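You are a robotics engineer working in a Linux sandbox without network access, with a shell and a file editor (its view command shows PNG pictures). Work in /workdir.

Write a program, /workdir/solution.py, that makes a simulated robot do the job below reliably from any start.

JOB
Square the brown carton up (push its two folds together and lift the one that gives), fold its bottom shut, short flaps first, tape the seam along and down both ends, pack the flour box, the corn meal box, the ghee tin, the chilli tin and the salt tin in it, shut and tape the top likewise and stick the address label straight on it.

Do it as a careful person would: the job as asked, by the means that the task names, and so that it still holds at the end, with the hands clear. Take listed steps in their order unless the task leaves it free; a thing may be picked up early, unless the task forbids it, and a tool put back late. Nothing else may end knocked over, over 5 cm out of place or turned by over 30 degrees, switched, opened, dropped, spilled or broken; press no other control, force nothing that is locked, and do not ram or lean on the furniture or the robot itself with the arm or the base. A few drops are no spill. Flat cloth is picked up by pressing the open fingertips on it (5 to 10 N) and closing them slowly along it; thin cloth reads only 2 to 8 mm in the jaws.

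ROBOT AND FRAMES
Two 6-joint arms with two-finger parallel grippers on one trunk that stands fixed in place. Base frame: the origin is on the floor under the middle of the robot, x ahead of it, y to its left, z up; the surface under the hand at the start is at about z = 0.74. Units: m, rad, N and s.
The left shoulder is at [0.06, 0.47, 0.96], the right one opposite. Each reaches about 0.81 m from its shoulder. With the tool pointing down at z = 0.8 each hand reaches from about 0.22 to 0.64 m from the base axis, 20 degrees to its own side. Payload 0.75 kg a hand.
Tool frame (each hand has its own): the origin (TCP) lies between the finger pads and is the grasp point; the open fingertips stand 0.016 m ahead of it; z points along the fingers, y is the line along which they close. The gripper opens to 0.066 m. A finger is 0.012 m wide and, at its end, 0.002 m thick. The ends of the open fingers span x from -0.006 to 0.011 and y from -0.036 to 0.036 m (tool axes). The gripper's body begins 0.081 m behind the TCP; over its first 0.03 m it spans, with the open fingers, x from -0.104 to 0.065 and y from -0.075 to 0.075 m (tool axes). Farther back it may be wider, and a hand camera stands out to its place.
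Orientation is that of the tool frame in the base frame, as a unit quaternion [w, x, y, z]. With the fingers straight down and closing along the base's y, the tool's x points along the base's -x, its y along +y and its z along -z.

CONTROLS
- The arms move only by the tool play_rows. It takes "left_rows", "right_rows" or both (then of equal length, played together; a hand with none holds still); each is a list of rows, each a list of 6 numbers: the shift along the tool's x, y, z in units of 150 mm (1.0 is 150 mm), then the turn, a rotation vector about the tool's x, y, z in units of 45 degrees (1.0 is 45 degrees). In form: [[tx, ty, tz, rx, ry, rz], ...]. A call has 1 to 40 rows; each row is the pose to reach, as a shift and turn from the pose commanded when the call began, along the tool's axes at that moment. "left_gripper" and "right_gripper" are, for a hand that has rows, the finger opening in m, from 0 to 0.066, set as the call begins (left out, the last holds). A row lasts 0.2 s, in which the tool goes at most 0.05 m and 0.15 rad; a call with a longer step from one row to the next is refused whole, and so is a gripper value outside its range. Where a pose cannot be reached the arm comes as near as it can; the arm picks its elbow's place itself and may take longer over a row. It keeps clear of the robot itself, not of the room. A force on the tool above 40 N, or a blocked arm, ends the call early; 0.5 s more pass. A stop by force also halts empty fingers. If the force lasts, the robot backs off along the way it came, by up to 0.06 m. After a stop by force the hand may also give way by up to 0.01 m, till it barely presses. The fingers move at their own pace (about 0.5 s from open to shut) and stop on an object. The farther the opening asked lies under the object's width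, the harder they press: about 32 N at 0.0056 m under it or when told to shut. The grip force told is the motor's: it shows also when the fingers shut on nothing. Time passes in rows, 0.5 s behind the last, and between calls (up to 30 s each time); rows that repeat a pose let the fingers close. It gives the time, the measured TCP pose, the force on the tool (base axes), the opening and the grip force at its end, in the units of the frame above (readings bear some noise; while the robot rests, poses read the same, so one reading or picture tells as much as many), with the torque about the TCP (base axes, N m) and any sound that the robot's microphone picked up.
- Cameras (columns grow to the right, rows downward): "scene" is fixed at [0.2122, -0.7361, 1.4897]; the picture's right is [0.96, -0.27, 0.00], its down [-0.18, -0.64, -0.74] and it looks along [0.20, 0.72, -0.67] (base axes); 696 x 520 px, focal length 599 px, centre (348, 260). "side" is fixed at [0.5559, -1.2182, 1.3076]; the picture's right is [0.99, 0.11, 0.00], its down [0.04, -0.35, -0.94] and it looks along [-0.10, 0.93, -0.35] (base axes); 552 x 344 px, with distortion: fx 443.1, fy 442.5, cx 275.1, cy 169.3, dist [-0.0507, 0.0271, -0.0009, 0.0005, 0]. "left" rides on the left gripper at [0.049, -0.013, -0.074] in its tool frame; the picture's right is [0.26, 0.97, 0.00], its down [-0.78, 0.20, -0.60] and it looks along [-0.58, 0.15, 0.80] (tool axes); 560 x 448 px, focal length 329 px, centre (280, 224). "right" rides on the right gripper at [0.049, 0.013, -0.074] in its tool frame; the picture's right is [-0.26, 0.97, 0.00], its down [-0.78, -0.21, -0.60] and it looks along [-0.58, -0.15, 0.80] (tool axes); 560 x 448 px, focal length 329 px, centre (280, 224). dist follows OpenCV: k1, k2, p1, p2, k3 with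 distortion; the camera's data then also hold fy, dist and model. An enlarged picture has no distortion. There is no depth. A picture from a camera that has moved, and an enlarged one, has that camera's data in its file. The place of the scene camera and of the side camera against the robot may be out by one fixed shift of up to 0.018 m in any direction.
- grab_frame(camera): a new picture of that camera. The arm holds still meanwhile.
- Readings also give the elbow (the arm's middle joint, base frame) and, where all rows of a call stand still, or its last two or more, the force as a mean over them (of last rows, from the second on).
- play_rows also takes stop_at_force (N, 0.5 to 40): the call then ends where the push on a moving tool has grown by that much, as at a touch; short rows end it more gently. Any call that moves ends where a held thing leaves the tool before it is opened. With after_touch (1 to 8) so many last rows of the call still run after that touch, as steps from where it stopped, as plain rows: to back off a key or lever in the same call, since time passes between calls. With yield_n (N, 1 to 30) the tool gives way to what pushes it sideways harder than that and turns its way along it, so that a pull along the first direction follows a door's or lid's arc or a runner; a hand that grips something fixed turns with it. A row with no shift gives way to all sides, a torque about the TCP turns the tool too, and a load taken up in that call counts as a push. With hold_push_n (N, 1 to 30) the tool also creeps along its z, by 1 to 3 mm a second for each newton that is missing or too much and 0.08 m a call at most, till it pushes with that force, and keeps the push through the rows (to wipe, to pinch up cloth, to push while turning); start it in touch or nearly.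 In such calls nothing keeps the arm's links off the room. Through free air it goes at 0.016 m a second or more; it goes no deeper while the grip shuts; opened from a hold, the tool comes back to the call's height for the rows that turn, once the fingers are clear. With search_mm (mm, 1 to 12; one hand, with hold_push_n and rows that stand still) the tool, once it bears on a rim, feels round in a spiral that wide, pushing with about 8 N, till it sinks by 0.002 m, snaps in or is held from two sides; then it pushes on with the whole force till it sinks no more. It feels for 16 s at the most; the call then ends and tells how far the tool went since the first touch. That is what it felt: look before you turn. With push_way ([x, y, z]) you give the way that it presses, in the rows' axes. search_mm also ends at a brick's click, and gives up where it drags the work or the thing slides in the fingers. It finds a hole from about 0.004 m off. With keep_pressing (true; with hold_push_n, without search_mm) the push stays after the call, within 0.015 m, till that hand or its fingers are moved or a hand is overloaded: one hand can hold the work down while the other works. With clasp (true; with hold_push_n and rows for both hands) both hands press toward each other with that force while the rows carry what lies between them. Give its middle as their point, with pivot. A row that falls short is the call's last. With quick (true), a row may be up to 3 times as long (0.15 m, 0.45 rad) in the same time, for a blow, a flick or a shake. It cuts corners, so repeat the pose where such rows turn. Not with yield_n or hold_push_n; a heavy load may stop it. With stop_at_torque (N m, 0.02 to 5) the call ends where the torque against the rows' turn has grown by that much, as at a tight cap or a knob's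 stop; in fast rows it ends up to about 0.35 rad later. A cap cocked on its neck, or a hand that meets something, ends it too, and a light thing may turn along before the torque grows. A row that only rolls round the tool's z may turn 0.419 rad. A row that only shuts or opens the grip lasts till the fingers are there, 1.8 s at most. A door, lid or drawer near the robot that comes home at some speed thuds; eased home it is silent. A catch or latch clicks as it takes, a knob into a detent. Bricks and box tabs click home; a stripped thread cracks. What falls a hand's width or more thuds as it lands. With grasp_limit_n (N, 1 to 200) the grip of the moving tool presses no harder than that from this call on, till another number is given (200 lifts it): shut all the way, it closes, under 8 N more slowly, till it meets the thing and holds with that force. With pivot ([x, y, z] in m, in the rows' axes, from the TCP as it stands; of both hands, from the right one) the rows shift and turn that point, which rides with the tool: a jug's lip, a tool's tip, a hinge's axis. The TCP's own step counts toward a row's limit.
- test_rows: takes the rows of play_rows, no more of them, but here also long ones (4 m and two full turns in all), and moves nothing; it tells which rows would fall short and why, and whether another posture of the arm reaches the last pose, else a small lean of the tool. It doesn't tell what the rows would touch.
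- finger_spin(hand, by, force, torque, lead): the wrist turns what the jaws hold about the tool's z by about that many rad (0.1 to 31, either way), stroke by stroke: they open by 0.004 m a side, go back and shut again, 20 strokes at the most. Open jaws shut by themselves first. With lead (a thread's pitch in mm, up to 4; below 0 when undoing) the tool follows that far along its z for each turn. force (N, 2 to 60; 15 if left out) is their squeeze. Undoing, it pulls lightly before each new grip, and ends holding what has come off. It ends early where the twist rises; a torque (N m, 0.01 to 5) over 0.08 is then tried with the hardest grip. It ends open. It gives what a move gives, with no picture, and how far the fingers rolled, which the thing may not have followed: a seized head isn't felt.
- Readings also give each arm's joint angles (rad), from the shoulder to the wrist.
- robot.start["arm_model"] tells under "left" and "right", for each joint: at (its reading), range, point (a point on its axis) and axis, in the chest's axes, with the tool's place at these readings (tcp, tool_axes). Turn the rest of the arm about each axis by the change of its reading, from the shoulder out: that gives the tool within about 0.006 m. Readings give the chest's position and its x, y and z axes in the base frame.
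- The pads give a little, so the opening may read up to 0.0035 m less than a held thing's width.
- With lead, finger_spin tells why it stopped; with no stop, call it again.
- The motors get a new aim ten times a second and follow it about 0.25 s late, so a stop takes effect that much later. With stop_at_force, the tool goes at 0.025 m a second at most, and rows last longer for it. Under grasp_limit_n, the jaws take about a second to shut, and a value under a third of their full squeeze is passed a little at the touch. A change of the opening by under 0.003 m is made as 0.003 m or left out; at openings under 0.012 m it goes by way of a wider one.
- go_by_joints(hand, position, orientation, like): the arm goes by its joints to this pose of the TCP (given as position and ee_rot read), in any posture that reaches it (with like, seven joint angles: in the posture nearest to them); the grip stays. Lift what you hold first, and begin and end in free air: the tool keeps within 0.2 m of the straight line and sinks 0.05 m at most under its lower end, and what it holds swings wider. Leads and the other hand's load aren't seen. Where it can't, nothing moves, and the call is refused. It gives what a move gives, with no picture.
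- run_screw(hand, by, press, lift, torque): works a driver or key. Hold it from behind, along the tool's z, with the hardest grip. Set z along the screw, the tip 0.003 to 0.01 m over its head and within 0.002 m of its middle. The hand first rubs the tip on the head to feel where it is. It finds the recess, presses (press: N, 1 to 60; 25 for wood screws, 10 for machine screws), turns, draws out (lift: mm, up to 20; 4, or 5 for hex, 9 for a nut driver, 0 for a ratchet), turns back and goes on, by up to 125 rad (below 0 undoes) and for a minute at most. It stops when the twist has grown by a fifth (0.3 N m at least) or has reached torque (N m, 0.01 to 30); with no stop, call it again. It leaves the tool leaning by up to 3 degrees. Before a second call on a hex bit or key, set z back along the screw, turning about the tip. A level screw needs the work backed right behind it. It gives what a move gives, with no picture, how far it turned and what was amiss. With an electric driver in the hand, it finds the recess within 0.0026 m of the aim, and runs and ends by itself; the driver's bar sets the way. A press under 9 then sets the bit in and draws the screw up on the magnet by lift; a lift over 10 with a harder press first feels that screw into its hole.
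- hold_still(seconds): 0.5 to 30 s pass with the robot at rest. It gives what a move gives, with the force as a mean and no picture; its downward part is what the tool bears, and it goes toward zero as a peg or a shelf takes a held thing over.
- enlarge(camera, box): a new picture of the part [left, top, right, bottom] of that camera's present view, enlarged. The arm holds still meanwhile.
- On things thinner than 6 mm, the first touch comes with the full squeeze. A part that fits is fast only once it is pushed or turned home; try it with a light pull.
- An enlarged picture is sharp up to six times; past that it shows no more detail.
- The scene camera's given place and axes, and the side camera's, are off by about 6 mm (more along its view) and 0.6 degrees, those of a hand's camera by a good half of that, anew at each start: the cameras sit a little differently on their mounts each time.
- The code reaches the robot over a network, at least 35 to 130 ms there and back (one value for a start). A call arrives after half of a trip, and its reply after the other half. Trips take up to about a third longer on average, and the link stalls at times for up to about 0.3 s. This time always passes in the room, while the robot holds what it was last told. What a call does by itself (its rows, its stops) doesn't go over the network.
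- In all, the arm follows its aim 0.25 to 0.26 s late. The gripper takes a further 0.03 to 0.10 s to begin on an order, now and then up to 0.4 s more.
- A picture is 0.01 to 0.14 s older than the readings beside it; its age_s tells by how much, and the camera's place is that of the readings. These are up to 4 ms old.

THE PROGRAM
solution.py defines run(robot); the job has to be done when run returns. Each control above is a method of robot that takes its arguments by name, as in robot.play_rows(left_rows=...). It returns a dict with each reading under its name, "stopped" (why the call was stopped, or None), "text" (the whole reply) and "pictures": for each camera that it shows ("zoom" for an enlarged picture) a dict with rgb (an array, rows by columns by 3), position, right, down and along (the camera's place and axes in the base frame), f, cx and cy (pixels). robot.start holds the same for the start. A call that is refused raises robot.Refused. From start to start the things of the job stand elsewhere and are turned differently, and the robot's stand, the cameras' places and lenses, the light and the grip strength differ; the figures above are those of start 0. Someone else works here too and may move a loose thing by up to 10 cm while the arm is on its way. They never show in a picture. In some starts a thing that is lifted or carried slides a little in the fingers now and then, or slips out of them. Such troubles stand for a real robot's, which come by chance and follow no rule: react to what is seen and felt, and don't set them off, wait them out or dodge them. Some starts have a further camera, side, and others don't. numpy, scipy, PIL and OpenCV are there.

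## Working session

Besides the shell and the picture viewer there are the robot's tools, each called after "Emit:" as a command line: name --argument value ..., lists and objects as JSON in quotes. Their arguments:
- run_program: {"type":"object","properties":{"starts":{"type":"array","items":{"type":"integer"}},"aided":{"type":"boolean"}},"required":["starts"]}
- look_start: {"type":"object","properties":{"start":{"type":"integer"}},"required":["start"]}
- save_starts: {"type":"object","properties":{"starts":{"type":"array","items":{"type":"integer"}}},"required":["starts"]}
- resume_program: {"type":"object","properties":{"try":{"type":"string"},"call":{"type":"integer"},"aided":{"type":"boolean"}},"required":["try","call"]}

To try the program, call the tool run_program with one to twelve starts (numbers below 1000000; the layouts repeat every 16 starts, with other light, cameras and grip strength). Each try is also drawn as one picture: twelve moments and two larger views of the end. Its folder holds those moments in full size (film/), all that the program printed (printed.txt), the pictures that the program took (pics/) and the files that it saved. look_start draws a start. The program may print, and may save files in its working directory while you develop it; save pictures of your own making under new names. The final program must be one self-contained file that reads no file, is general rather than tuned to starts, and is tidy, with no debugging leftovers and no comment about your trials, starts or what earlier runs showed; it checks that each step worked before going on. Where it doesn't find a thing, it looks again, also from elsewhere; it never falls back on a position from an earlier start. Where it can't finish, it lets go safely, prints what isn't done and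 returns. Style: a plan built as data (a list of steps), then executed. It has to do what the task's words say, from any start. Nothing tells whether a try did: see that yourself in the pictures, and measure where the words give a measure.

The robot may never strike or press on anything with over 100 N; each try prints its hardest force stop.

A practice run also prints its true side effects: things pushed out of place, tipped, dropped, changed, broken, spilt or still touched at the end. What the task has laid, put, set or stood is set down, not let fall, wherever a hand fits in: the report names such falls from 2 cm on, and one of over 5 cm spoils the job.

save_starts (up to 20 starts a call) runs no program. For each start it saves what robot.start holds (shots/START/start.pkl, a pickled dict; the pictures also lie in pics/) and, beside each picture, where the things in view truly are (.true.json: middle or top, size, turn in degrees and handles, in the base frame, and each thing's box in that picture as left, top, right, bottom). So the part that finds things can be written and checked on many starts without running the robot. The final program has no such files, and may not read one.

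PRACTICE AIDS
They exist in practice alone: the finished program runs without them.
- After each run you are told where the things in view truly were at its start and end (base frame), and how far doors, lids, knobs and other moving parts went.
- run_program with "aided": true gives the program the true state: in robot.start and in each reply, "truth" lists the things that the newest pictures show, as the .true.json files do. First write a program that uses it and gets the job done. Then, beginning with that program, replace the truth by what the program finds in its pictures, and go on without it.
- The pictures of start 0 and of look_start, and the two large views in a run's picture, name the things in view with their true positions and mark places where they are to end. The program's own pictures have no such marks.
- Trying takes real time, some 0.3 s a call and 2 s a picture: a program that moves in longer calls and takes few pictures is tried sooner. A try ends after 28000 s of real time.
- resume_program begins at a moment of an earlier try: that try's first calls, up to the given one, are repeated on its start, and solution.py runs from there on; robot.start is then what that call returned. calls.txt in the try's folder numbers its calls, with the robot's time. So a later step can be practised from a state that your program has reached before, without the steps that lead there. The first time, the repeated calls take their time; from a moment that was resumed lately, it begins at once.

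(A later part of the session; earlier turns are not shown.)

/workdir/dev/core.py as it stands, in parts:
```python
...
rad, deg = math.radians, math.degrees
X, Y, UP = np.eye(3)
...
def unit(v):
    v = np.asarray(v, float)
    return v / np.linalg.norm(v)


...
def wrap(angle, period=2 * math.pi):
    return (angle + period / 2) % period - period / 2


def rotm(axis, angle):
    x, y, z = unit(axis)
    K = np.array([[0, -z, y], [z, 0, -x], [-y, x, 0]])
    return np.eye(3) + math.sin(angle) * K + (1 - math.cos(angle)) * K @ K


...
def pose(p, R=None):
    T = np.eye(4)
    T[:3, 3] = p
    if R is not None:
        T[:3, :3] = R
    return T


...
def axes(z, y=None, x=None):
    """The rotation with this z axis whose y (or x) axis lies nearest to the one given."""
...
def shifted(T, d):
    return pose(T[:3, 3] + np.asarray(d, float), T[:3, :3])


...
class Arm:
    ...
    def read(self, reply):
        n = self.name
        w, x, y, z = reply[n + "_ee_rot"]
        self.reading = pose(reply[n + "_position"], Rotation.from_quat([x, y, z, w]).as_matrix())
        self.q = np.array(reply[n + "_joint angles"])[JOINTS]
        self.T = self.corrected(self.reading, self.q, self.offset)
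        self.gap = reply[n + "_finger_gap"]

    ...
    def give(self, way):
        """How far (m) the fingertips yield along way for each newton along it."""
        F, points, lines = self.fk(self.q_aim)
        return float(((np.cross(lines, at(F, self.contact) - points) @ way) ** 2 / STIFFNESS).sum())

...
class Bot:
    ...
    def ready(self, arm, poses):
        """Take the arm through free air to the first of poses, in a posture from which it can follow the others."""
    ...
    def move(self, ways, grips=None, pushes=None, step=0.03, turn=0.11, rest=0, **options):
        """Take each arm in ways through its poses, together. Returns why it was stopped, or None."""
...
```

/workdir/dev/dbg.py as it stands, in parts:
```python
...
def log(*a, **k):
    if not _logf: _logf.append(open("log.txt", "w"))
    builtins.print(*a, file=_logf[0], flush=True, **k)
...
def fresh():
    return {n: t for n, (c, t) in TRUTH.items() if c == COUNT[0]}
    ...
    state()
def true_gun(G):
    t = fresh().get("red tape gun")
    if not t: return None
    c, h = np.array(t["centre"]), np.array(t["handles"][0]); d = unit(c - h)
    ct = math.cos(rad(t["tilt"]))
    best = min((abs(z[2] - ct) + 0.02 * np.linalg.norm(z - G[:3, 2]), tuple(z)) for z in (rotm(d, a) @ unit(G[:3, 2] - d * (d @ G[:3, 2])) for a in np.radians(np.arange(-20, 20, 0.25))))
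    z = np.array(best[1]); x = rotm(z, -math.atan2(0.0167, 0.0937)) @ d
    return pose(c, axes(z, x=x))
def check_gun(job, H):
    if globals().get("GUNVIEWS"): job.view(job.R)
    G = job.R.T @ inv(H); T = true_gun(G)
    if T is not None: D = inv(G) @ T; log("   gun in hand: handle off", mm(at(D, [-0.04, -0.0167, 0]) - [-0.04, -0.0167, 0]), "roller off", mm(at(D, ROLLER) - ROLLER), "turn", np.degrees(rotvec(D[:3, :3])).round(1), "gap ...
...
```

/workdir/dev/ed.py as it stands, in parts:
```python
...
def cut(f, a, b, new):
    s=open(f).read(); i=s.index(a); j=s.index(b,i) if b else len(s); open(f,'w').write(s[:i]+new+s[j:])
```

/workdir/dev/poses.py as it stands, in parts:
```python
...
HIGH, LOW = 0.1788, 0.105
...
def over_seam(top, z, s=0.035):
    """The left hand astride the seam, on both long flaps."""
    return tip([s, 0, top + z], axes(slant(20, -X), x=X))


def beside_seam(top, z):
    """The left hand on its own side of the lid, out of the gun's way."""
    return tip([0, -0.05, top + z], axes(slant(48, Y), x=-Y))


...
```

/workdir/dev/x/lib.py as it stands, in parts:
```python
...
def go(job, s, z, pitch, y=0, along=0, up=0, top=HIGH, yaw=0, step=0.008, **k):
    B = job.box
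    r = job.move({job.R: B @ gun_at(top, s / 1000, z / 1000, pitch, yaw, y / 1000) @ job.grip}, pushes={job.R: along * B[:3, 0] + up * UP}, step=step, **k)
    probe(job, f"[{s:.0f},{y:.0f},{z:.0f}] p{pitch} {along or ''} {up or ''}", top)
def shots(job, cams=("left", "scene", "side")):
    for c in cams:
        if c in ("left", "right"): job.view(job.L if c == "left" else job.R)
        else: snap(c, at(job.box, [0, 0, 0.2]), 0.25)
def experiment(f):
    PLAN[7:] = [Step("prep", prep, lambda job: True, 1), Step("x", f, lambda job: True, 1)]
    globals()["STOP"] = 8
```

Emit:
resume_program --try "101_start2" --call 164 --aided true

```text
start 2: the program ran to its end; ended at 453 s after 84 calls; force stops 0; side effects: kit carton back bottom is still touched; kit carton front bottom is still touched; kit gun is still touched; picture: runs/102_start2/film.png
truly, at the start (base frame, m): brown carton middle [0.37, 0.205, 0.742], turned -90.0 degrees; flour box middle [0.495, 0.374, 0.761], turned 74.0 degrees; brown carton inside top [0.325, 0.205, 0.818], turned -90.0 degrees; corn meal box middle [0.442, 0.542, 0.761], turned -91.0 degrees; ghee tin middle [0.342, 0.431, 0.761], turned 68.0 degrees; chilli tin middle [0.23, 0.383, 0.758], turned -97.0 degrees; salt tin middle [0.267, 0.513, 0.758], turned -13.0 degrees; address label middle [0.475, -0.31, 0.815], turned -90.0 degrees; brown carton back bottom flap middle [0.281, 0.055, 0.751], turned to 0.0 degrees (shut 90.0, open 0.0); brown carton back wall middle [0.37, 0.055, 0.751], turned to 178.0 degrees (shut 90.0, open 0.0); brown carton right wall middle [0.37, 0.025, 0.744], turned to 2.0 degrees (shut 90.0, open 0.0); brown carton front bottom flap middle [0.281, 0.205, 0.742],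 turned to 0.0 degrees (shut 90.0, open 0.0); brown carton back top flap middle [0.459, 0.055, 0.751], turned to 0.0 degrees (shut 90.0, open 0.0); brown carton left bottom flap middle [0.285, 0.235, 0.748], turned to 0.0 degrees (shut 90.0, open 0.0); brown carton left wall middle [0.37, 0.235, 0.748], turned to 2.0 degrees (shut 90.0, open 0.0); red tape gun middle [0.384, -0.151, 0.769], turned 10.0 degrees
truly, at the end (base frame, m): brown carton middle [0.308, -0.02, 0.866], turned -26.0 degrees; flour box middle [0.495, 0.374, 0.761], turned 74.0 degrees; brown carton inside top [0.342, 0.049, 0.911], turned -26.0 degrees; corn meal box middle [0.442, 0.542, 0.761], turned -91.0 degrees; ghee tin middle [0.342, 0.431, 0.761], turned 68.0 degrees; chilli tin middle [0.23, 0.383, 0.758], turned -97.0 degrees; salt tin middle [0.267, 0.513, 0.758], turned -13.0 degrees; address label middle [0.475, -0.31, 0.815], turned -90.0 degrees; brown carton left bottom flap middle [0.28, 0.079, 0.912], turned to 92.2 degrees (shut 90.0, open 0.0); brown carton back bottom flap middle [0.359, 0.083, 0.917], turned to 90.5 degrees (shut 90.0, open 0.0); brown carton front bottom flap middle [0.325, 0.014, 0.917], turned to 90.4 degrees (shut 90.0, open 0.0); red tape gun middle [0.451, -0.017, 1.167], turned -16.0 degrees; brown carton left wall middle [0.246, 0.095, 0.866], turned to 89.7 degrees (shut 90.0, open 0.0); brown carton back wall middle [0.376, 0.118, 0.866], turned to 90.3 degrees (shut 90.0, open 0.0); brown carton right bottom flap middle [0.404, 0.019, 0.912], turned to 92.3 degrees (shut 90.0, open 0.0); brown carton right wall middle [0.438, 0.002, 0.866], turned to 89.7 degrees (shut 90.0, open 0.0)
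truly, parts that move: brown carton back bottom flap turns from 90 (shut) to 0 (open) degrees: 0 at the start, -2 to 90.5 on the way, 90.5 at the end; brown carton back wall turns from 90 (shut) to 0 (open) degrees: 178 at the start, 45 to 178 on the way, 90.3 at the end; brown carton right wall turns from 90 (shut) to 0 (open) degrees: 2 at the start, 2 to 135 on the way, 89.7 at the end; brown carton front bottom flap turns from 90 (shut) to 0 (open) degrees: 0 at the start, 0 to 90.5 on the way, 90.4 at the end; brown carton back top flap turns from 90 (shut) to 0 (open) degrees: 0 at the start, -0.7 to 1.6 on the way, 0.7 at the end; brown carton left bottom flap turns from 90 (shut) to 0 (open) degrees: 0 at the start, 0 to 148.6 on the way, 92.2 at the end; brown carton left wall turns from 90 (shut) to 0 (open) degrees: 2 at the start, 2 to 135 on the way, 89.7 at the end; brown carton left top flap turns from 90 (shut) to 0 (open) degrees: 0 at the start, 0 to 0 on the way, 0 at the end
```

```bash
cd /workdir/dev; ./lg 102 160 | grep -v '^     Bb'; ls /workdir/runs/102_start2/pics | grep png | tr '\n' ' '
```

```text
/workdir/runs/102_start2
resumed at step 7 370.2 370.3
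== 7 prep (call 164, 370 s, view 0)
      watch [338,48] 153.7 0.95 139
   spot tape gun [382,-150] off [-2,1] 0.0
      track tape gun [1,0] -0.0 0.92 126 view 3
    shut R[-5,-3,-1] g=22.0
   gun in hand: handle off [-1,-1,-1] roller off [-1,0,-2] turn [-0.4  0.6  0.2] gap 22
      grip force 24.8
   gun in hand: handle off [3,-1,-1] roller off [3,0,-9] turn [2.9 2.  0.3] gap 22
      watch [338,49] 153.3 0.95 121
   gun in hand: handle off [-2,4,-6] roller off [-2,5,-12] turn [1.  1.7 0.2] gap 22
== 8 x (call 183, 413 s, view 5)
   [-150,8,-20] p-4   read [-152,10,-20] g21.9 true [-153,-2,-17] tz -0.03 phi -4 F [  9.  19. -11.]
   [-140,8,-50] p-4   read [-136,9,-57] g21.9 true [-139,2,-55] tz -0.02 phi -4 F [-12. -24.  -1.]
   [-135,8,-50] p-4   read [-136,10,-45] g21.9 true [-137,-4,-43] tz -0.03 phi -4 F [ -1.  -2. -10.]
   [-128,8,-50] p-4   read [-129,9,-50] g21.9 true [-132,2,-48] tz -0.02 phi -4 F [-12. -24.   0.]
   [-126,8,-50] p-4   read [-128,9,-49] g21.9 true [-131,8,-47] tz -0.02 phi -4 F [-11. -24.   0.]
   [-124,8,-50] p-4   read [-125,10,-50] g21.9 true [-127,0,-47] tz -0.02 phi -4 F [-10. -21.  -2.]
   [-122,8,-50] p-4   read [-123,9,-50] g21.9 true [-127,3,-48] tz -0.02 phi -4 F [-11. -25.  -1.]
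   [-120,8,-50] p-4   read [-122,9,-50] g21.9 true [-124,7,-48] tz -0.02 phi -4 F [-10. -21.  -0.]
   [-118,8,-50] p-4   read [-120,10,-49] g21.9 true [-122,9,-47] tz -0.02 phi -4 F [-10. -22.  -0.]
   [-116,8,-50] p-4   read [-121,10,-48] g21.9 true [-122,3,-47] tz -0.02 phi -4 F [-10. -21.  -2.]
   [-114,8,-50] p-4   read [-120,11,-49] g21.9 true [-121,4,-47] tz -0.02 phi -4 F [-10. -18.  -2.]
   [-114,8,-45] p-4   read [-121,11,-43] g21.9 true [-123,6,-41] tz -0.02 phi -3 F [ -3.  -5. -10.]
   [-114,8,-40] p-4   read [-120,9,-39] g21.9 true [-123,-6,-36] tz -0.03 phi -3 F [ -2.  -2. -11.]
   [-114,8,-35] p-4   read [-120,10,-29] g21.9 true [-124,-3,-28] tz -0.03 phi -3 F [  2.   5. -10.]
   [-114,8,-30] p-4   read [-121,10,-22] g21.9 true [-121,-1,-20] tz -0.03 phi -4 F [  4.  12. -10.]
   [-114,8,-25] p-4   read [-121,9,-17] g21.9 true [-123,1,-15] tz -0.04 phi -3 F [  7.  18. -11.]
   [-114,8,-20] p-4   read [-121,9,-13] g21.9 true [-123,-6,-10] tz -0.03 phi -3 F [  7.  20. -12.]
   [-114,8,-15] p-4   read [-121,10,-9] g21.9 true [-123,1,-7] tz -0.03 phi -3 F [  7.  18. -11.]
   [-114,8,-10] p-4   read [-119,10,-1] g21.9 true [-121,0,1] tz -0.03 phi -4 F [  8.  20. -12.]
   [-114,8,-5] p-4   read [-115,10,3] g21.9 true [-117,-3,5] tz -0.03 phi -4 F [  8.  19. -13.]
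   [-115,8,-2] p-4   read [-118,11,5] g21.9 true [-119,-2,8] tz -0.03 phi -4 F [  9.  20. -13.]
   [-115,8,-0] p-3   read [-115,8,3] g21.9 true [-116,-3,6] tz -0.03 phi -4 F [ -7. -18.   1.]
   [-115,8,1] p-1   read [-115,9,3] g21.9 true [-117,4,4] tz -0.02 phi -1 F [-11. -27.   5.]
   [-114,8,2] p1   read [-113,8,5] g21.9 true [-114,4,7] tz -0.02 phi 1 F [-10. -26.   4.]
   [-113,8,4] p2   read [-115,8,6] g21.9 true [-117,2,7] tz -0.02 phi 2 F [ -8. -25.   4.]
   [-112,8,5] p4   read [-114,8,7] g21.9 true [-115,-3,9] tz -0.04 phi 4 F [ -6. -21.   1.]
   [-112,8,6] p6   read [-111,8,7] g21.9 true [-112,1,9] tz -0.02 phi 6 F [ -8. -27.   4.]
   [-110,8,6] p7   read [-113,9,7] g21.9 true [-114,0,9] tz -0.02 phi 7 F [ -7. -25.   5.]
   [-109,8,7] p9   read [-110,8,7] g21.9 true [-110,0,9] tz -0.02 phi 8 F [ -6. -26.   3.]
   [-108,8,7] p11   read [-109,8,9] g21.9 true [-110,-4,10] tz -0.03 phi 11 F [ -4. -23.   3.]
   [-100,8,7] p11   read [-107,8,9] g21.9 true [-109,-2,11] tz -0.03 phi 12 F [ -6. -25.   4.]
   [-95,8,7] p11   read [-102,8,11] g21.9 true [-104,-2,12] tz -0.03 phi 12 F [ -4. -21.   2.]
   [-90,8,7] p11   read [-94,7,11] g21.9 true [-95,-4,12] tz -0.04 phi 11 F [ -4. -23.   2.]
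   [-85,8,7] p11   read [-89,7,11] g21.9 true [-89,-3,12] tz -0.04 phi 11 F [ -4. -24.   3.]
   [-80,8,7] p11   read [-83,9,11] g21.9 true [-85,-3,12] tz -0.04 phi 11 F [ -3. -24.   4.]
   [-75,8,7] p11   read [-79,10,11] g21.9 true [-79,-2,12] tz -0.03 phi 11 F [ -4. -24.   4.]
   [-70,8,7] p11   read [-73,9,11] g21.9 true [-73,-2,12] tz -0.04 phi 11 F [ -2. -25.   4.]
   [-65,8,7] p11   read [-68,9,11] g21.9 true [-71,-3,12] tz -0.04 phi 12 F [ -3. -20.  -0.]
   [-60,8,7] p11   read [-64,8,11] g21.9 true [-64,-3,13] tz -0.04 phi 11 F [ -3. -24.   2.]
   [-55,8,7] p11   read [-58,8,11] g21.9 true [-59,-3,12] tz -0.03 phi 11 F [ -3. -18.  -1.]
   [-50,8,7] p11   read [-53,8,11] g21.9 true [-54,0,12] tz -0.02 phi 11 F [ -2. -22.   0.]
   [-45,8,7] p11   read [-48,8,11] g21.9 true [-49,-4,12] tz -0.04 phi 11 F [ -2. -20.   0.]
   [-45,8,40] p11   read [-48,9,47] g21.9 true [-50,-1,49] tz -0.04 phi 11 F [  1.  19. -14.]
   [-45,8,70] p11   read [-47,9,78] g21.9 true [-47,-1,80] tz -0.03 phi 11 F [  1.  21. -16.]
   [-100,8,90] p11   read [-104,14,98] g21.9 true [-105,6,99] tz -0.03 phi 11 F [  4.  15. -12.]
== 9 park (call 248, 453 s, view 11)
199_right.png 200_left.png 201_right.png 203_right.png 208_right.png 213_left.png 221_left.png 222_scene.png 223_zoom.png 224_side.png 225_zoom.png 229_left.png 230_zoom.png 231_zoom.png 249_left.png 250_zoom.png 251_zoom.png 263_left.png 264_zoom.png 265_zoom.png 278_left.png 279_zoom.png 280_zoom.png 284_left.png 285_zoom.png 286_zoom.png 
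```

```bash
cd /workdir/dev; python3 mont.py l -c 4 -s 0.8 221 229 249 278 231 251 265 280 230 250 279 285
```

```text
/workdir/runs/102_start2 12 (1248, 2228, 3)
```

View /tmp/m.png

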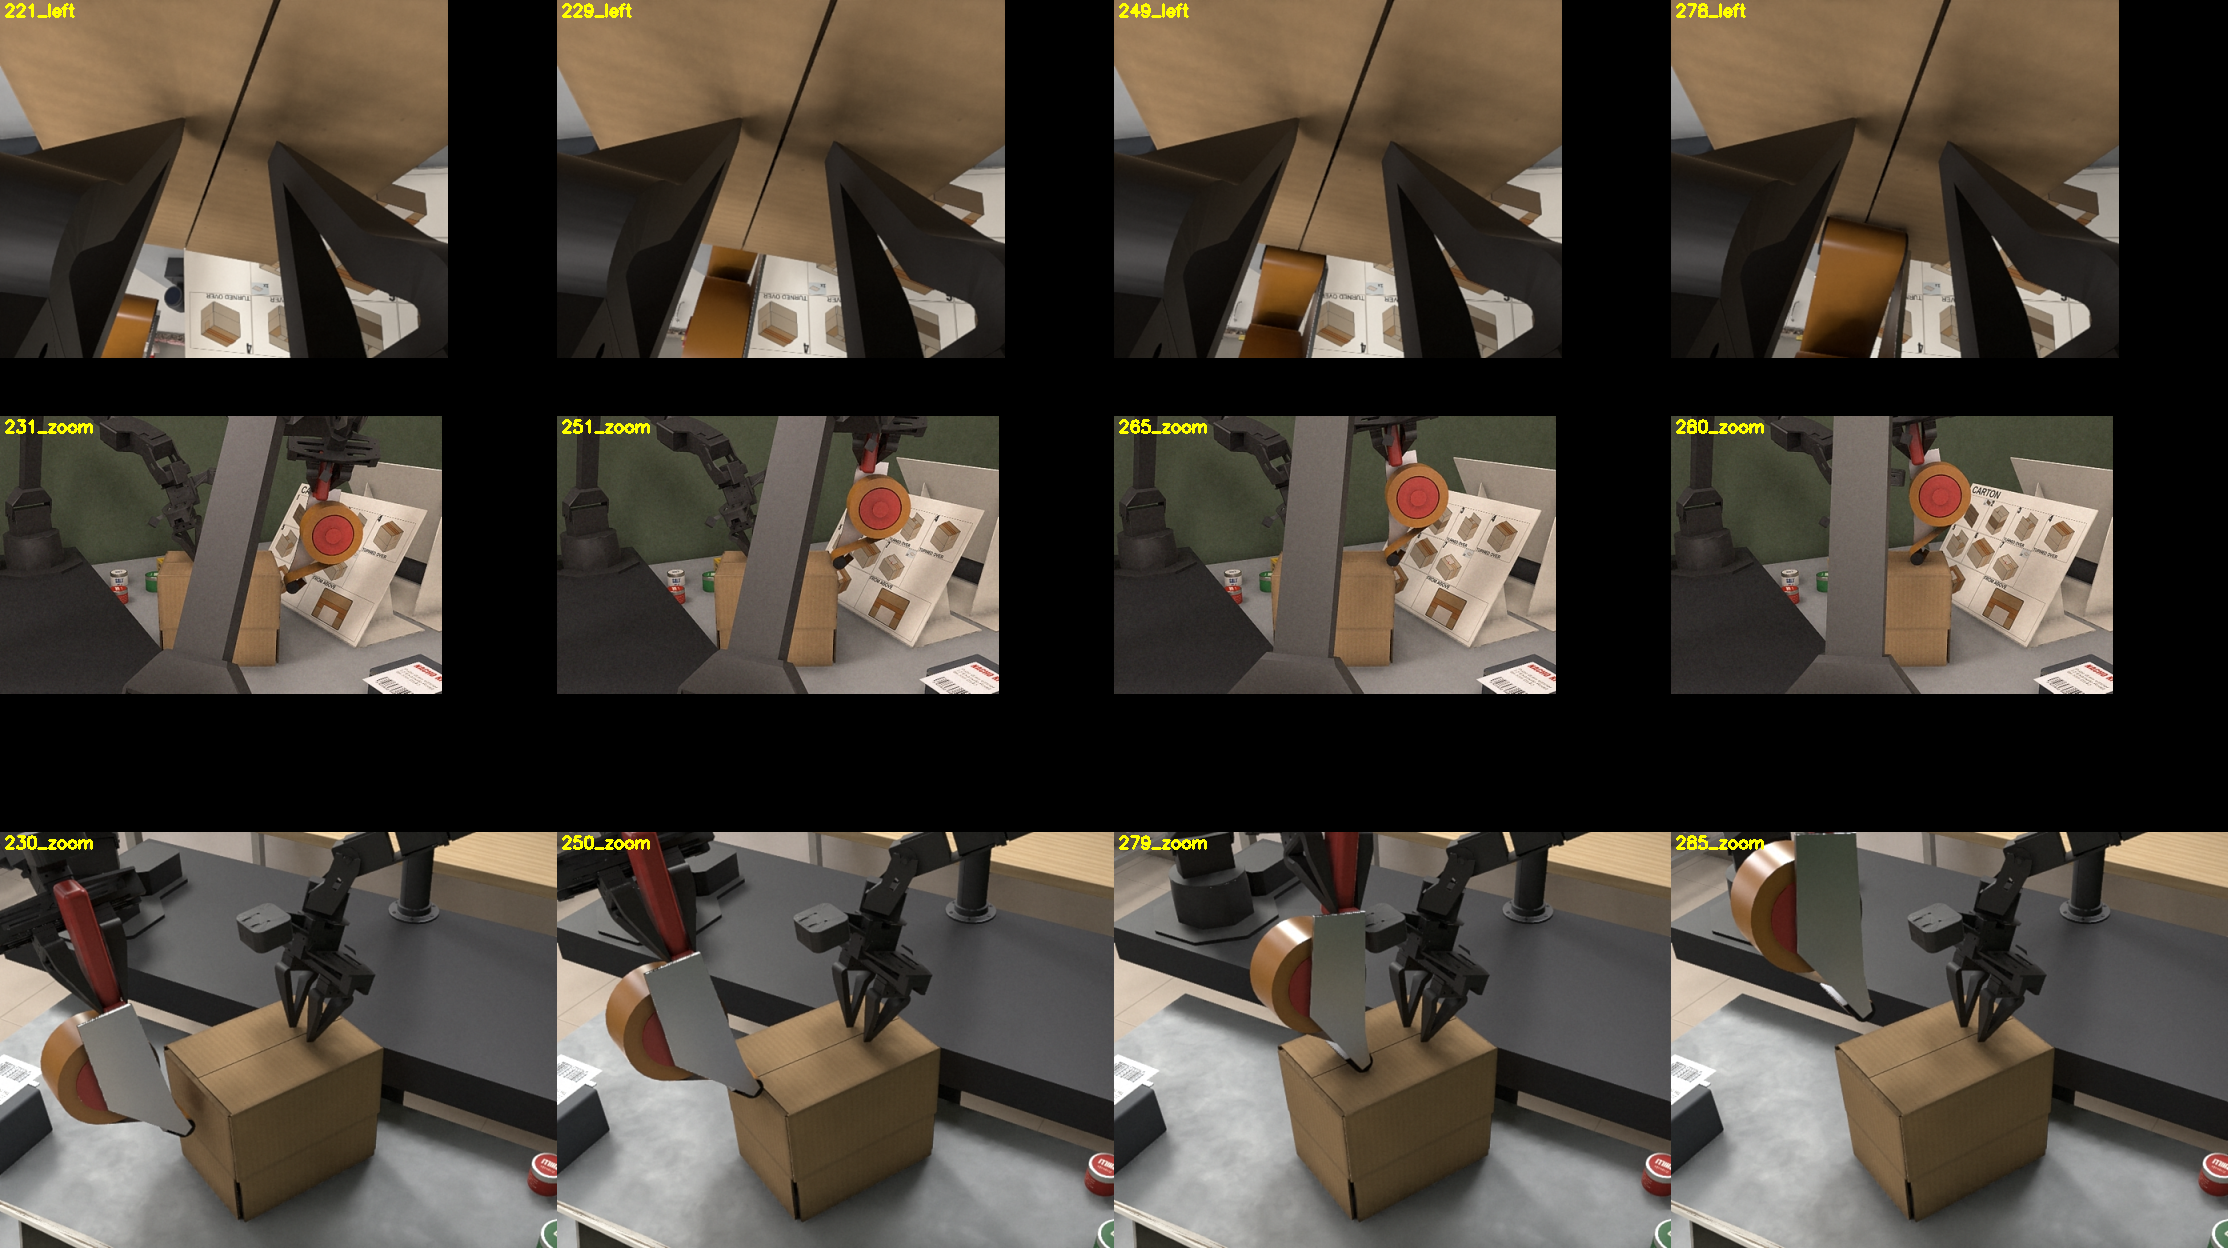

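```bash
cd /workdir/dev; cat > x/2.py <<'E'
def x1(job):
    R = job.R
    go(job, -150, -20, -4, 8, step=0.02); go(job, -140, -50, -4, 8, step=0.02); go(job, -135, -50, -4, 8)
    log("give", R.give(UP), R.give(job.box[:3, 0]), R.give(job.box[:3, 1]))
    for s in range(-120, -85, 3): go(job, s, -50, -4, 8)
    for z in range(-45, -14, 5): go(job, -87, z, -4, 8)
    go(job, -140, -15, -4, 8); go(job, -140, 50, 11, 8); go(job, -95, 30, 11, 8)
    for z in range(13, -12, -2): go(job, -95, z, 11, 8)
    for s in range(-90, -44, 5): go(job, s, -11, 11, 8)
    go(job, -45, 40, 11, 8); go(job, -45, 70, 11, 8);  go(job, -100, 90, 11, 8)
    shots(job)
    go(job, -95, 30, 11, 8); go(job, -95, 13, 11, 8)
    for n in (1, 2, 3):
        go(job, -95, 13, 11, 8, rest=8, hold_push_n=n, push_way=(R.cmd[:3, :3].T @ -UP).tolist())
        log(job.last["text"][:700])
    for s in range(-85, -44, 10): go(job, s, 13, 11, 8, hold_push_n=3, push_way=(R.cmd[:3, :3].T @ -UP).tolist())
    log(job.last["text"][:700])
    go(job, -45, 40, 11, 8); go(job, -45, 70, 11, 8);  go(job, -100, 90, 11, 8)
experiment(x1)
E
./b "$(cat x/lib.py x/2.py)" 'RESUME="102_start2"' 'Job.park = lambda *a: None'
```

```text
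(no output)
```

Emit:
resume_program --try "102_start2" --call 183 --aided true

```text
start 2: the program ran to its end; ended at 482 s after 71 calls; force stops 0; side effects: kit carton back bottom is still touched; kit carton front bottom is still touched; kit gun is still touched; picture: runs/103_start2/film.png
truly, at the start (base frame, m): brown carton middle [0.37, 0.205, 0.742], turned -90.0 degrees; flour box middle [0.495, 0.374, 0.761], turned 74.0 degrees; brown carton inside top [0.325, 0.205, 0.818], turned -90.0 degrees; corn meal box middle [0.442, 0.542, 0.761], turned -91.0 degrees; ghee tin middle [0.342, 0.431, 0.761], turned 68.0 degrees; chilli tin middle [0.23, 0.383, 0.758], turned -97.0 degrees; salt tin middle [0.267, 0.513, 0.758], turned -13.0 degrees; address label middle [0.475, -0.31, 0.815], turned -90.0 degrees; brown carton back bottom flap middle [0.281, 0.055, 0.751], turned to 0.0 degrees (shut 90.0, open 0.0); brown carton back wall middle [0.37, 0.055, 0.751], turned to 178.0 degrees (shut 90.0, open 0.0); brown carton right wall middle [0.37, 0.025, 0.744], turned to 2.0 degrees (shut 90.0, open 0.0); brown carton front bottom flap middle [0.281, 0.205, 0.742], turned to 0.0 degrees (shut 90.0, open 0.0); brown carton back top flap middle [0.459, 0.055, 0.751], turned to 0.0 degrees (shut 90.0, open 0.0); brown carton left bottom flap middle [0.285, 0.235, 0.748], turned to 0.0 degrees (shut 90.0, open 0.0); brown carton left wall middle [0.37, 0.235, 0.748], turned to 2.0 degrees (shut 90.0, open 0.0); red tape gun middle [0.384, -0.151, 0.769], turned 10.0 degrees
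truly, at the end (base frame, m): brown carton middle [0.308, -0.02, 0.866], turned -26.0 degrees; flour box middle [0.495, 0.374, 0.761], turned 74.0 degrees; brown carton inside top [0.342, 0.049, 0.911], turned -26.0 degrees; corn meal box middle [0.442, 0.542, 0.761], turned -91.0 degrees; ghee tin middle [0.342, 0.431, 0.761], turned 68.0 degrees; chilli tin middle [0.23, 0.383, 0.758], turned -97.0 degrees; salt tin middle [0.267, 0.513, 0.758], turned -13.0 degrees; address label middle [0.475, -0.31, 0.815], turned -90.0 degrees; brown carton left bottom flap middle [0.28, 0.079, 0.909], turned to 97.0 degrees (shut 90.0, open 0.0); brown carton back bottom flap middle [0.359, 0.083, 0.917], turned to 90.8 degrees (shut 90.0, open 0.0); brown carton front bottom flap middle [0.325, 0.014, 0.917], turned to 90.7 degrees (shut 90.0, open 0.0); red tape gun middle [0.447, -0.016, 1.141], turned -28.0 degrees; brown carton left wall middle [0.246, 0.096, 0.866], turned to 89.7 degrees (shut 90.0, open 0.0); brown carton back wall middle [0.376, 0.118, 0.866], turned to 90.3 degrees (shut 90.0, open 0.0); brown carton right bottom flap middle [0.404, 0.019, 0.908], turned to 97.5 degrees (shut 90.0, open 0.0); brown carton right wall middle [0.438, 0.002, 0.866], turned to 89.7 degrees (shut 90.0, open 0.0)
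truly, parts that move: brown carton back bottom flap turns from 90 (shut) to 0 (open) degrees: 0 at the start, 0 to 90.8 on the way, 90.8 at the end; brown carton back wall turns from 90 (shut) to 0 (open) degrees: 178 at the start, 90.2 to 178 on the way, 90.3 at the end; brown carton right wall turns from 90 (shut) to 0 (open) degrees: 2 at the start, 2 to 89.8 on the way, 89.7 at the end; brown carton front bottom flap turns from 90 (shut) to 0 (open) degrees: 0 at the start, 0 to 90.8 on the way, 90.7 at the end; brown carton back top flap turns from 90 (shut) to 0 (open) degrees: 0 at the start, 0 to 0 on the way, 0 at the end; brown carton left bottom flap turns from 90 (shut) to 0 (open) degrees: 0 at the start, 0 to 97 on the way, 97 at the end; brown carton left wall turns from 90 (shut) to 0 (open) degrees: 2 at the start, 2 to 89.8 on the way, 89.7 at the end; brown carton right bottom flap turns from 90 (shut) to 0 (open) degrees: 88.7 at the start, 88.7 to 97.5 on the way, 97.5 at the end
```

```bash
cd /workdir/dev; ./lg 103 760 | grep -v '^     Bb'; ls /workdir/runs/103_start2/pics | grep png | tr '\n' ' '
```

```text
/workdir/runs/103_start2
resumed at step 8 412.8 412.8
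== 8 x (call 183, 413 s, view 0)
   [-150,8,-20] p-4   read [-152,11,-20] g21.9 true [-154,0,-17] tz -0.03 phi -4 F [ 10.  18. -13.]
   [-140,8,-50] p-4   read [-135,9,-56] g21.9 true [-138,7,-55] tz -0.02 phi -4 F [-12. -25.  -0.]
   [-135,8,-50] p-4   read [-134,9,-56] g21.9 true [-136,-5,-55] tz -0.03 phi -4 F [-13. -23.  -1.]
give 0.0021918566244678106 0.010269632304320361 0.002428429843514176
   [-120,8,-50] p-4   read [-120,8,-56] g21.9 true [-122,1,-55] tz -0.02 phi -4 F [-12. -24.  -1.]
   [-117,8,-50] p-4   read [-120,10,-57] g21.9 true [-122,2,-55] tz -0.02 phi -4 F [-11. -24.  -1.]
   [-114,8,-50] p-4   read [-120,11,-56] g21.9 true [-123,6,-55] tz -0.02 phi -3 F [-11. -22.  -0.]
   [-111,8,-50] p-4   read [-120,11,-57] g21.9 true [-122,6,-55] tz -0.02 phi -3 F [-12. -23.  -1.]
   [-108,8,-50] p-4   read [-120,11,-57] g21.9 true [-124,4,-55] tz -0.02 phi -3 F [-12. -23.  -1.]
   [-105,8,-50] p-4   read [-120,12,-56] g21.9 true [-122,-1,-54] tz -0.03 phi -3 F [-12. -23.  -1.]
   [-102,8,-50] p-4   read [-120,12,-56] g21.9 true [-123,-2,-55] tz -0.03 phi -2 F [-12. -24.  -0.]
   [-99,8,-50] p-4   read [-120,12,-56] g21.9 true [-122,-2,-54] tz -0.04 phi -2 F [-13. -24.  -1.]
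   [-96,8,-50] p-4   read [-119,13,-56] g21.9 true [-122,0,-54] tz -0.03 phi -1 F [-13. -23.  -1.]
   [-93,8,-50] p-4   read [-119,13,-56] g21.9 true [-122,-3,-55] tz -0.04 phi -1 F [-13. -23.  -1.]
   [-90,8,-50] p-4   read [-118,13,-56] g21.9 true [-123,1,-56] tz -0.03 phi -0 F [-13. -24.   0.]
   [-87,8,-50] p-4   read [-117,13,-57] g21.9 true [-122,2,-56] tz -0.04 phi 0 F [-14. -21.  -1.]
   [-87,8,-45] p-4   read [-115,15,-53] g22.0 true [-121,8,-53] tz -0.02 phi 0 F [ -6.  -6. -11.]
   [-87,8,-40] p-4   read [-115,13,-45] g22.0 true [-122,3,-45] tz -0.03 phi 0 F [ -5.  -2. -11.]
      heard rip 428.1
   [-87,8,-35] p-4   read [-115,13,-41] g22.0 true [-122,3,-40] tz -0.04 phi 1 F [ -5.  -2. -10.]
   [-87,8,-30] p-4   read [-115,14,-38] g22.0 true [-122,3,-37] tz -0.04 phi 1 F [ -5.  -2. -12.]
   [-87,8,-25] p-4   read [-115,15,-30] g22.0 true [-124,3,-30] tz -0.03 phi 1 F [ -3.   2. -10.]
   [-87,8,-20] p-4   read [-114,14,-28] g22.0 true [-122,2,-27] tz -0.03 phi 1 F [ -3.   4. -12.]
   [-87,8,-15] p-4   read [-114,13,-18] g22.0 true [-123,5,-18] tz -0.03 phi 1 F [  2.  14. -11.]
   [-140,8,-15] p-4   read [-140,10,-16] g21.9 true [-144,1,-15] tz -0.03 phi -4 F [  9.  19. -12.]
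   [-140,8,50] p11   read [-139,9,44] g21.9 true [-142,1,45] tz -0.02 phi 12 F [-2. -7. -9.]
   [-95,8,30] p11   read [-94,10,24] g21.9 true [-96,2,26] tz -0.02 phi 12 F [ -4. -26.   5.]
      heard snap, rip 439.2
   [-95,8,13] p11   read [-94,8,11] g21.9 true [-97,-2,12] tz -0.03 phi 12 F [ -3. -22.   6.]
   [-95,8,11] p11   read [-94,7,11] g21.9 true [-98,-1,12] tz -0.03 phi 12 F [ -3. -22.   6.]
   [-95,8,9] p11   read [-94,6,11] g21.9 true [-97,-2,12] tz -0.03 phi 12 F [ -4. -20.   7.]
   [-95,8,7] p11   read [-94,6,11] g21.9 true [-98,-5,12] tz -0.05 phi 12 F [ -4. -20.   6.]
   [-95,8,5] p11   read [-95,5,11] g21.9 true [-97,-5,12] tz -0.05 phi 12 F [ -3. -19.   7.]
   [-95,8,3] p11   read [-95,5,11] g21.9 true [-97,-4,12] tz -0.05 phi 12 F [ -4. -19.   8.]
   [-95,8,1] p11   read [-95,4,11] g21.9 true [-97,-4,12] tz -0.05 phi 12 F [ -3. -18.   8.]
   [-95,8,-1] p11   read [-95,4,11] g21.9 true [-97,-4,12] tz -0.05 phi 12 F [ -2. -14.   5.]
   [-95,8,-3] p11   read [-96,3,11] g21.9 true [-97,-4,12] tz -0.05 phi 12 F [ -4. -16.   9.]
   [-95,8,-5] p11   read [-96,3,11] g21.9 true [-96,-3,12] tz -0.05 phi 11 F [ -3. -15.   7.]
   [-95,8,-7] p11   read [-96,2,11] g21.9 true [-96,-3,12] tz -0.05 phi 12 F [ -4. -15.  10.]
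   [-95,8,-9] p11   read [-96,1,10] g21.9 true [-96,-3,12] tz -0.05 phi 12 F [ -4. -15.  11.]
   [-95,8,-11] p11   read [-96,1,10] g21.9 true [-96,-3,12] tz -0.05 phi 12 F [ -2. -15.  10.]
   [-90,8,-11] p11   read [-96,0,10] g21.9 true [-96,-3,12] tz -0.05 phi 12 F [ -3. -16.  10.]
   [-85,8,-11] p11   read [-95,1,10] g21.9 true [-97,-4,13] tz -0.05 phi 13 F [ -4. -14.  10.]
   [-80,8,-11] p11   read [-93,2,10] g21.9 true [-93,-3,13] tz -0.05 phi 13 F [ -4. -14.   9.]
   [-75,8,-11] p11   read [-89,2,10] g21.9 true [-89,-3,13] tz -0.05 phi 13 F [ -4. -14.  11.]
      heard rip 452.4
   [-70,8,-11] p11   read [-83,3,10] g21.9 true [-85,-3,13] tz -0.05 phi 14 F [ -3. -14.  11.]
   [-65,8,-11] p11   read [-80,3,11] g21.9 true [-80,-2,13] tz -0.05 phi 13 F [ -3. -15.  11.]
   [-60,8,-11] p11   read [-74,3,10] g21.9 true [-76,-3,13] tz -0.05 phi 14 F [ -3. -11.   9.]
      heard rip 454.6
   [-55,8,-11] p11   read [-69,3,11] g21.9 true [-71,-2,13] tz -0.05 phi 14 F [ -2. -14.  10.]
   [-50,8,-11] p11   read [-62,5,10] g21.9 true [-63,2,13] tz -0.04 phi 13 F [-1.  6. -0.]
   [-45,8,-11] p11   read [-59,4,10] g21.9 true [-63,2,12] tz -0.03 phi 14 F [ -4. -14.  11.]
   [-45,8,40] p11   read [-43,10,39] g21.9 true [-45,6,41] tz -0.00 phi 11 F [  2.  19. -14.]
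   [-45,8,70] p11   read [-44,10,70] g21.9 true [-44,6,71] tz -0.00 phi 11 F [  1.  20. -16.]
      heard snap 461.7
   [-100,8,90] p11   read [-100,13,90] g21.9 true [-101,10,92] tz 0.00 phi 11 F [  4.  19. -16.]
   [-95,8,30] p11   read [-95,9,24] g21.9 true [-95,8,25] tz 0.02 phi 11 F [ -5. -27.   4.]
   [-95,8,13] p11   read [-94,8,10] g21.9 true [-95,3,11] tz -0.00 phi 11 F [ -5. -24.   4.]
   [-95,8,13] p11   read [-94,8,10] g21.9 true [-97,4,12] tz 0.00 phi 12 F [ -4. -21.   4.]
clock: 467.7
left_position: [0.3028, 0.0642, 0.9371]
left_ee_rot: [0.167, 0.237, 0.956, -0.047]
left_contact_force: [0.0, -1.1, 22.6]
left_mean force: [0.38, -0.68, 22.56]
left_torque: [0.34, -0.13, 0.01]
left_finger_gap: 0.0354
left_gripper_force: 0.3
left_joint angles: [1.114, 0.264, 0.0, 1.681, -0.244, 0.92, 0.747]
left_elbow: [0.12, 0.348, 1.2341]
right_position: [0.425, 0.0178, 1.1269]
right_ee_rot: [0.369, -0.488, 0.779, 0.138]
right_contact_force: [12.9, 17.1, 3.5]
right_mean force: [14.21, 18.67, 4.6]
right_torque: [-0.01, 0.21, 0.0]
right_finger_gap: 0.0219
right_gripper_force: 24.8
right_joint angles: [0.932, 0.387, 0.0, 1.018, -0.014, 0.927, -0.187]
right_elbow: [0.16, -0.3351, 1.
   [-95,8,13] p11   read [-95,7,10] g21.9 true [-98,5,12] tz -0.00 phi 12 F [ -5. -21.   5.]
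clock: 470.1
left_position: [0.3028, 0.0642, 0.9371]
left_ee_rot: [0.167, 0.237, 0.956, -0.047]
left_contact_force: [0.5, -1.0, 22.6]
left_mean force: [0.58, -0.61, 22.65]
left_torque: [0.33, -0.09, 0.04]
left_finger_gap: 0.0354
left_gripper_force: 0.8
left_joint angles: [1.114, 0.264, 0.0, 1.681, -0.244, 0.92, 0.747]
left_elbow: [0.12, 0.348, 1.2341]
right_position: [0.4247, 0.0175, 1.127]
right_ee_rot: [0.373, -0.488, 0.777, 0.139]
right_contact_force: [13.5, 16.6, 5.3]
right_mean force: [12.72, 16.57, 4.92]
right_torque: [-0.09, 0.31, 0.0]
right_finger_gap: 0.0219
right_gripper_force: 24.5
right_joint angles: [0.932, 0.38, 0.0, 1.031, -0.014, 0.913, -0.187]
right_elbow: [0.1591, -0.3359, 
   [-95,8,13] p11   read [-95,7,10] g21.9 true [-96,5,12] tz -0.00 phi 11 F [ -3. -18.   4.]
clock: 472.4
left_position: [0.3028, 0.0642, 0.9371]
left_ee_rot: [0.167, 0.237, 0.956, -0.047]
left_contact_force: [0.0, -0.8, 22.8]
left_mean force: [0.71, -0.65, 22.45]
left_torque: [0.34, -0.14, 0.04]
left_finger_gap: 0.0354
left_gripper_force: 0.1
left_joint angles: [1.114, 0.264, 0.0, 1.681, -0.244, 0.92, 0.747]
left_elbow: [0.12, 0.348, 1.2341]
right_position: [0.4245, 0.0171, 1.1271]
right_ee_rot: [0.374, -0.487, 0.777, 0.139]
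right_contact_force: [11.0, 14.4, 4.5]
right_mean force: [12.53, 16.4, 5.64]
right_torque: [-0.18, 0.33, 0.01]
right_finger_gap: 0.0219
right_gripper_force: 25.1
right_joint angles: [0.932, 0.377, 0.0, 1.038, -0.014, 0.906, -0.187]
right_elbow: [0.159, -0.3369,
      heard rip 473.4
   [-85,8,13] p11   read [-91,7,10] g21.9 true [-91,5,12] tz 0.00 phi 12 F [ -4. -21.   6.]
      heard rip 474.3
   [-75,8,13] p11   read [-82,6,10] g21.9 true [-85,3,12] tz -0.02 phi 13 F [ -3. -19.   7.]
   [-65,8,13] p11   read [-72,5,10] g21.9 true [-72,3,12] tz -0.02 phi 12 F [ -2. -16.   7.]
      heard rip 476.3
   [-55,8,13] p11   read [-66,5,10] g21.9 true [-69,3,12] tz -0.02 phi 13 F [ -2. -17.   9.]
   [-45,8,13] p11   read [-57,4,10] g21.9 true [-58,0,13] tz -0.04 phi 13 F [ -2. -16.   9.]
clock: 477.2
left_position: [0.3028, 0.0642, 0.9371]
left_ee_rot: [0.167, 0.237, 0.956, -0.047]
left_contact_force: [0.4, -0.7, 22.3]
left_torque: [0.32, -0.11, 0.03]
left_finger_gap: 0.0354
left_gripper_force: 0.2
left_joint angles: [1.114, 0.264, 0.0, 1.681, -0.244, 0.92, 0.745]
left_elbow: [0.12, 0.348, 1.2341]
right_position: [0.3838, 0.0358, 1.1272]
right_ee_rot: [0.388, -0.492, 0.768, 0.134]
right_contact_force: [8.6, 13.7, 9.3]
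right_torque: [-0.35, 0.12, 0.04]
right_finger_gap: 0.0219
right_gripper_force: 24.6
right_joint angles: [1.035, 0.332, 0.0, 1.119, -0.131, 0.855, -0.065]
right_elbow: [0.1391, -0.3379, 1.224]
right joints allow a turn about the tool's z of: [2.967, -2.967]
che
   [-45,8,40] p11   read [-45,9,22] g21.9 true [-46,5,24] tz -0.00 phi 11 F [  1.  18. -13.]
   [-45,8,70] p11   read [-44,9,53] g21.9 true [-46,5,55] tz -0.00 phi 12 F [  1.  19. -14.]
   [-100,8,90] p11   read [-99,16,73] g21.9 true [-101,12,74] tz 0.00 phi 11 F [  4.  20. -16.]
== 9 park (call 254, 482 s, view 3)
222_left.png 223_right.png 278_left.png 279_scene.png 280_zoom.png 281_side.png 282_zoom.png 
```

```bash
cd /workdir/dev; python3 mont.py l -c 3 -s 1 278 280 282
```

```text
/workdir/runs/103_start2 3 (520, 2088, 3)
```

View /tmp/m.png

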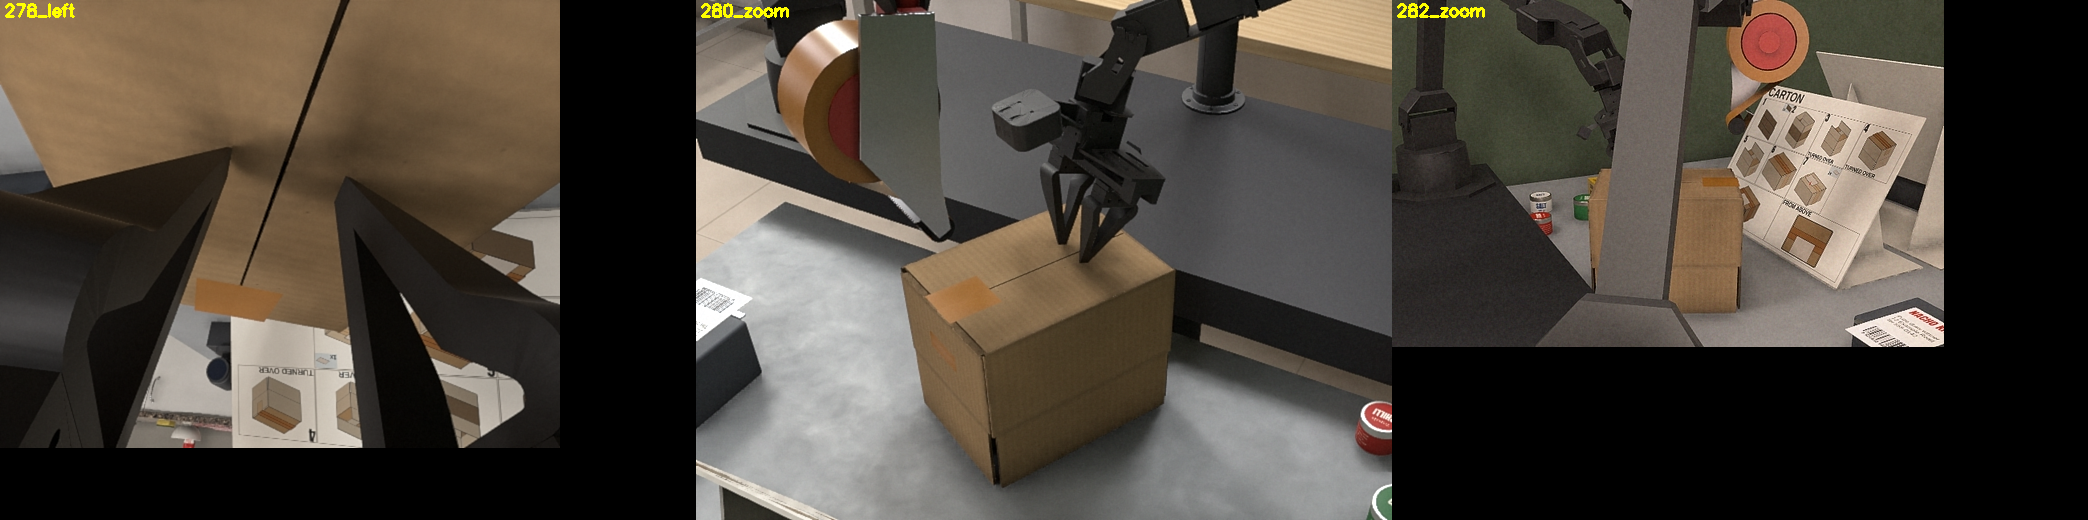

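```bash
cd /workdir/dev; python3 - <<'E'
exec(open('ed.py').read())
cut('dbg.py','def true_gun(G):','def check_gun(', '''def true_gun(G):
    t = fresh().get("red tape gun")
    if not t: return None
    c, h = np.array(t["centre"]), np.array(t["handles"][0]); d = unit(c - h); found = []
    for a in np.arange(-20, 20, 0.25):
        z = rotm(d, rad(a)) @ unit(G[:3, 2] - d * (d @ G[:3, 2])); x = rotm(z, -math.atan2(0.0167, 0.0937)) @ d
        cost = ((deg(math.acos(z[2])) - t["tilt"]) / 0.8) ** 2 + (deg(wrap(math.atan2(x[1], x[0]) - rad(t["yaw"]))) / (0.5 + 0.7 / max(math.hypot(*x[:2]), 0.01))) ** 2 + (a / 3) ** 2
        found.append((cost, a, z, x))
    _, _, z, x = min(found, key=lambda f: f[:2])
    return pose(c, axes(z, x=x))
''')
E
cat ed.py; grep -n "def true_gun" -A12 dbg.py | head -20
cat > x/3.py <<'E'
def x1(job):
    R = job.R
    go(job, -150, -20, -4, 8, step=0.02); go(job, -140, -85, -4, 8, step=0.02); go(job, -125, -80, -4, 8)
    go(job, -122, -80, -4, 8, 3); go(job, -122, -80, -4, 8, 6)
    for z in range(-76, -7, 4): go(job, -122, z, -4, 8, 6)
    go(job, -124, -8, -4, 8); go(job, -124, 20, 4, 8); go(job, -100, 25, 11, 8)
    go(job, -100, 13, 11, 8, 0, -6, step=0.004)
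    for s in range(-90, -59, 10): go(job, s, 13, 11, 8, 0, -6)
    log("back up one")
    go(job, -75, 30, 11, 8); go(job, -85, 25, 11, 8); go(job, -85, 13, 11, 8, 0, -6, step=0.004)
    for s in range(-75, -44, 10): go(job, s, 13, 11, 8, 0, -6)
    L, B = job.L, job.box
    job.move({L: B @ over_seam(HIGH, 0.01)}, rest=1)
    job.move({L: [B @ over_seam(HIGH, 0.03, 0.06), B @ over_seam(HIGH, 0.07, 0.12), B @ shifted(over_seam(HIGH, 0.08, 0.12), -0.16 * Y)]})
    job.ready(L, [B @ shifted(beside_seam(HIGH, 0.06), -0.04 * Y), B @ beside_seam(HIGH, 0)])
    job.move({L: B @ beside_seam(HIGH, 0.03)}, grips={L: 0.05})
    job.move({L: B @ beside_seam(HIGH, 0.004)}, pushes={L: -14 * UP}, step=0.01)
    shots(job, ["left"])
    log("skip one")
    go(job, -55, 30, 11, 8); go(job, -35, 25, 11, 8); go(job, -35, 13, 11, 8, 0, -6, step=0.004); go(job, -20, 13, 11, 8, 0, -6); go(job, -10, 13, 11, 8, 0, -6)
    log("lateral")
    go(job, -20, 30, 11, 8); go(job, -5, 25, 11, 34); go(job, -5, 13, 11, 34, 0, -6, step=0.004)
    for y in range(30, 8, -4): go(job, -5, 22, 11, y); go(job, -5, 13, 11, y, 0, -6, step=0.004)
    go(job, 0, 30, 11, 8); go(job, 12, 25, 11, -18)
    for y in range(-18, 5, 4): go(job, 12, 22, 11, y); go(job, 12, 13, 11, y, 0, -6, step=0.004)
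    shots(job, ["left"])
    go(job, 12, 40, 11, 8); go(job, -45, 70, 11, 8);  go(job, -100, 90, 11, 8)
    shots(job, ["scene"])
experiment(x1)
E
./b "$(cat x/lib.py x/3.py)" 'RESUME="102_start2"' 'Job.park = lambda *a: None'
```

```text
def sub(f, a, b, n=1):
    s=open(f).read(); assert a in s, (f, a); open(f,'w').write(s.replace(a,b) if n==0 else s.replace(a,b,n))
def cut(f, a, b, new):
    s=open(f).read(); i=s.index(a); j=s.index(b,i) if b else len(s); open(f,'w').write(s[:i]+new+s[j:])
116:def true_gun(G):
117-    t = fresh().get("red tape gun")
118-    if not t: return None
119-    c, h = np.array(t["centre"]), np.array(t["handles"][0]); d = unit(c - h); found = []
120-    for a in np.arange(-20, 20, 0.25):
121-        z = rotm(d, rad(a)) @ unit(G[:3, 2] - d * (d @ G[:3, 2])); x = rotm(z, -math.atan2(0.0167, 0.0937)) @ d
122-        cost = ((deg(math.acos(z[2])) - t["tilt"]) / 0.8) ** 2 + (deg(wrap(math.atan2(x[1], x[0]) - rad(t["yaw"]))) / (0.5 + 0.7 / max(math.hypot(*x[:2]), 0.01))) ** 2 + (a / 3) ** 2
123-        found.append((cost, a, z, x))
124-    _, _, z, x = min(found, key=lambda f: f[:2])
125-    return pose(c, axes(z, x=x))
126-def check_gun(job, H):
127-    if globals().get("GUNVIEWS"): job.view(job.R)
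128-    G = job.R.T @ inv(H); T = true_gun(G)
```

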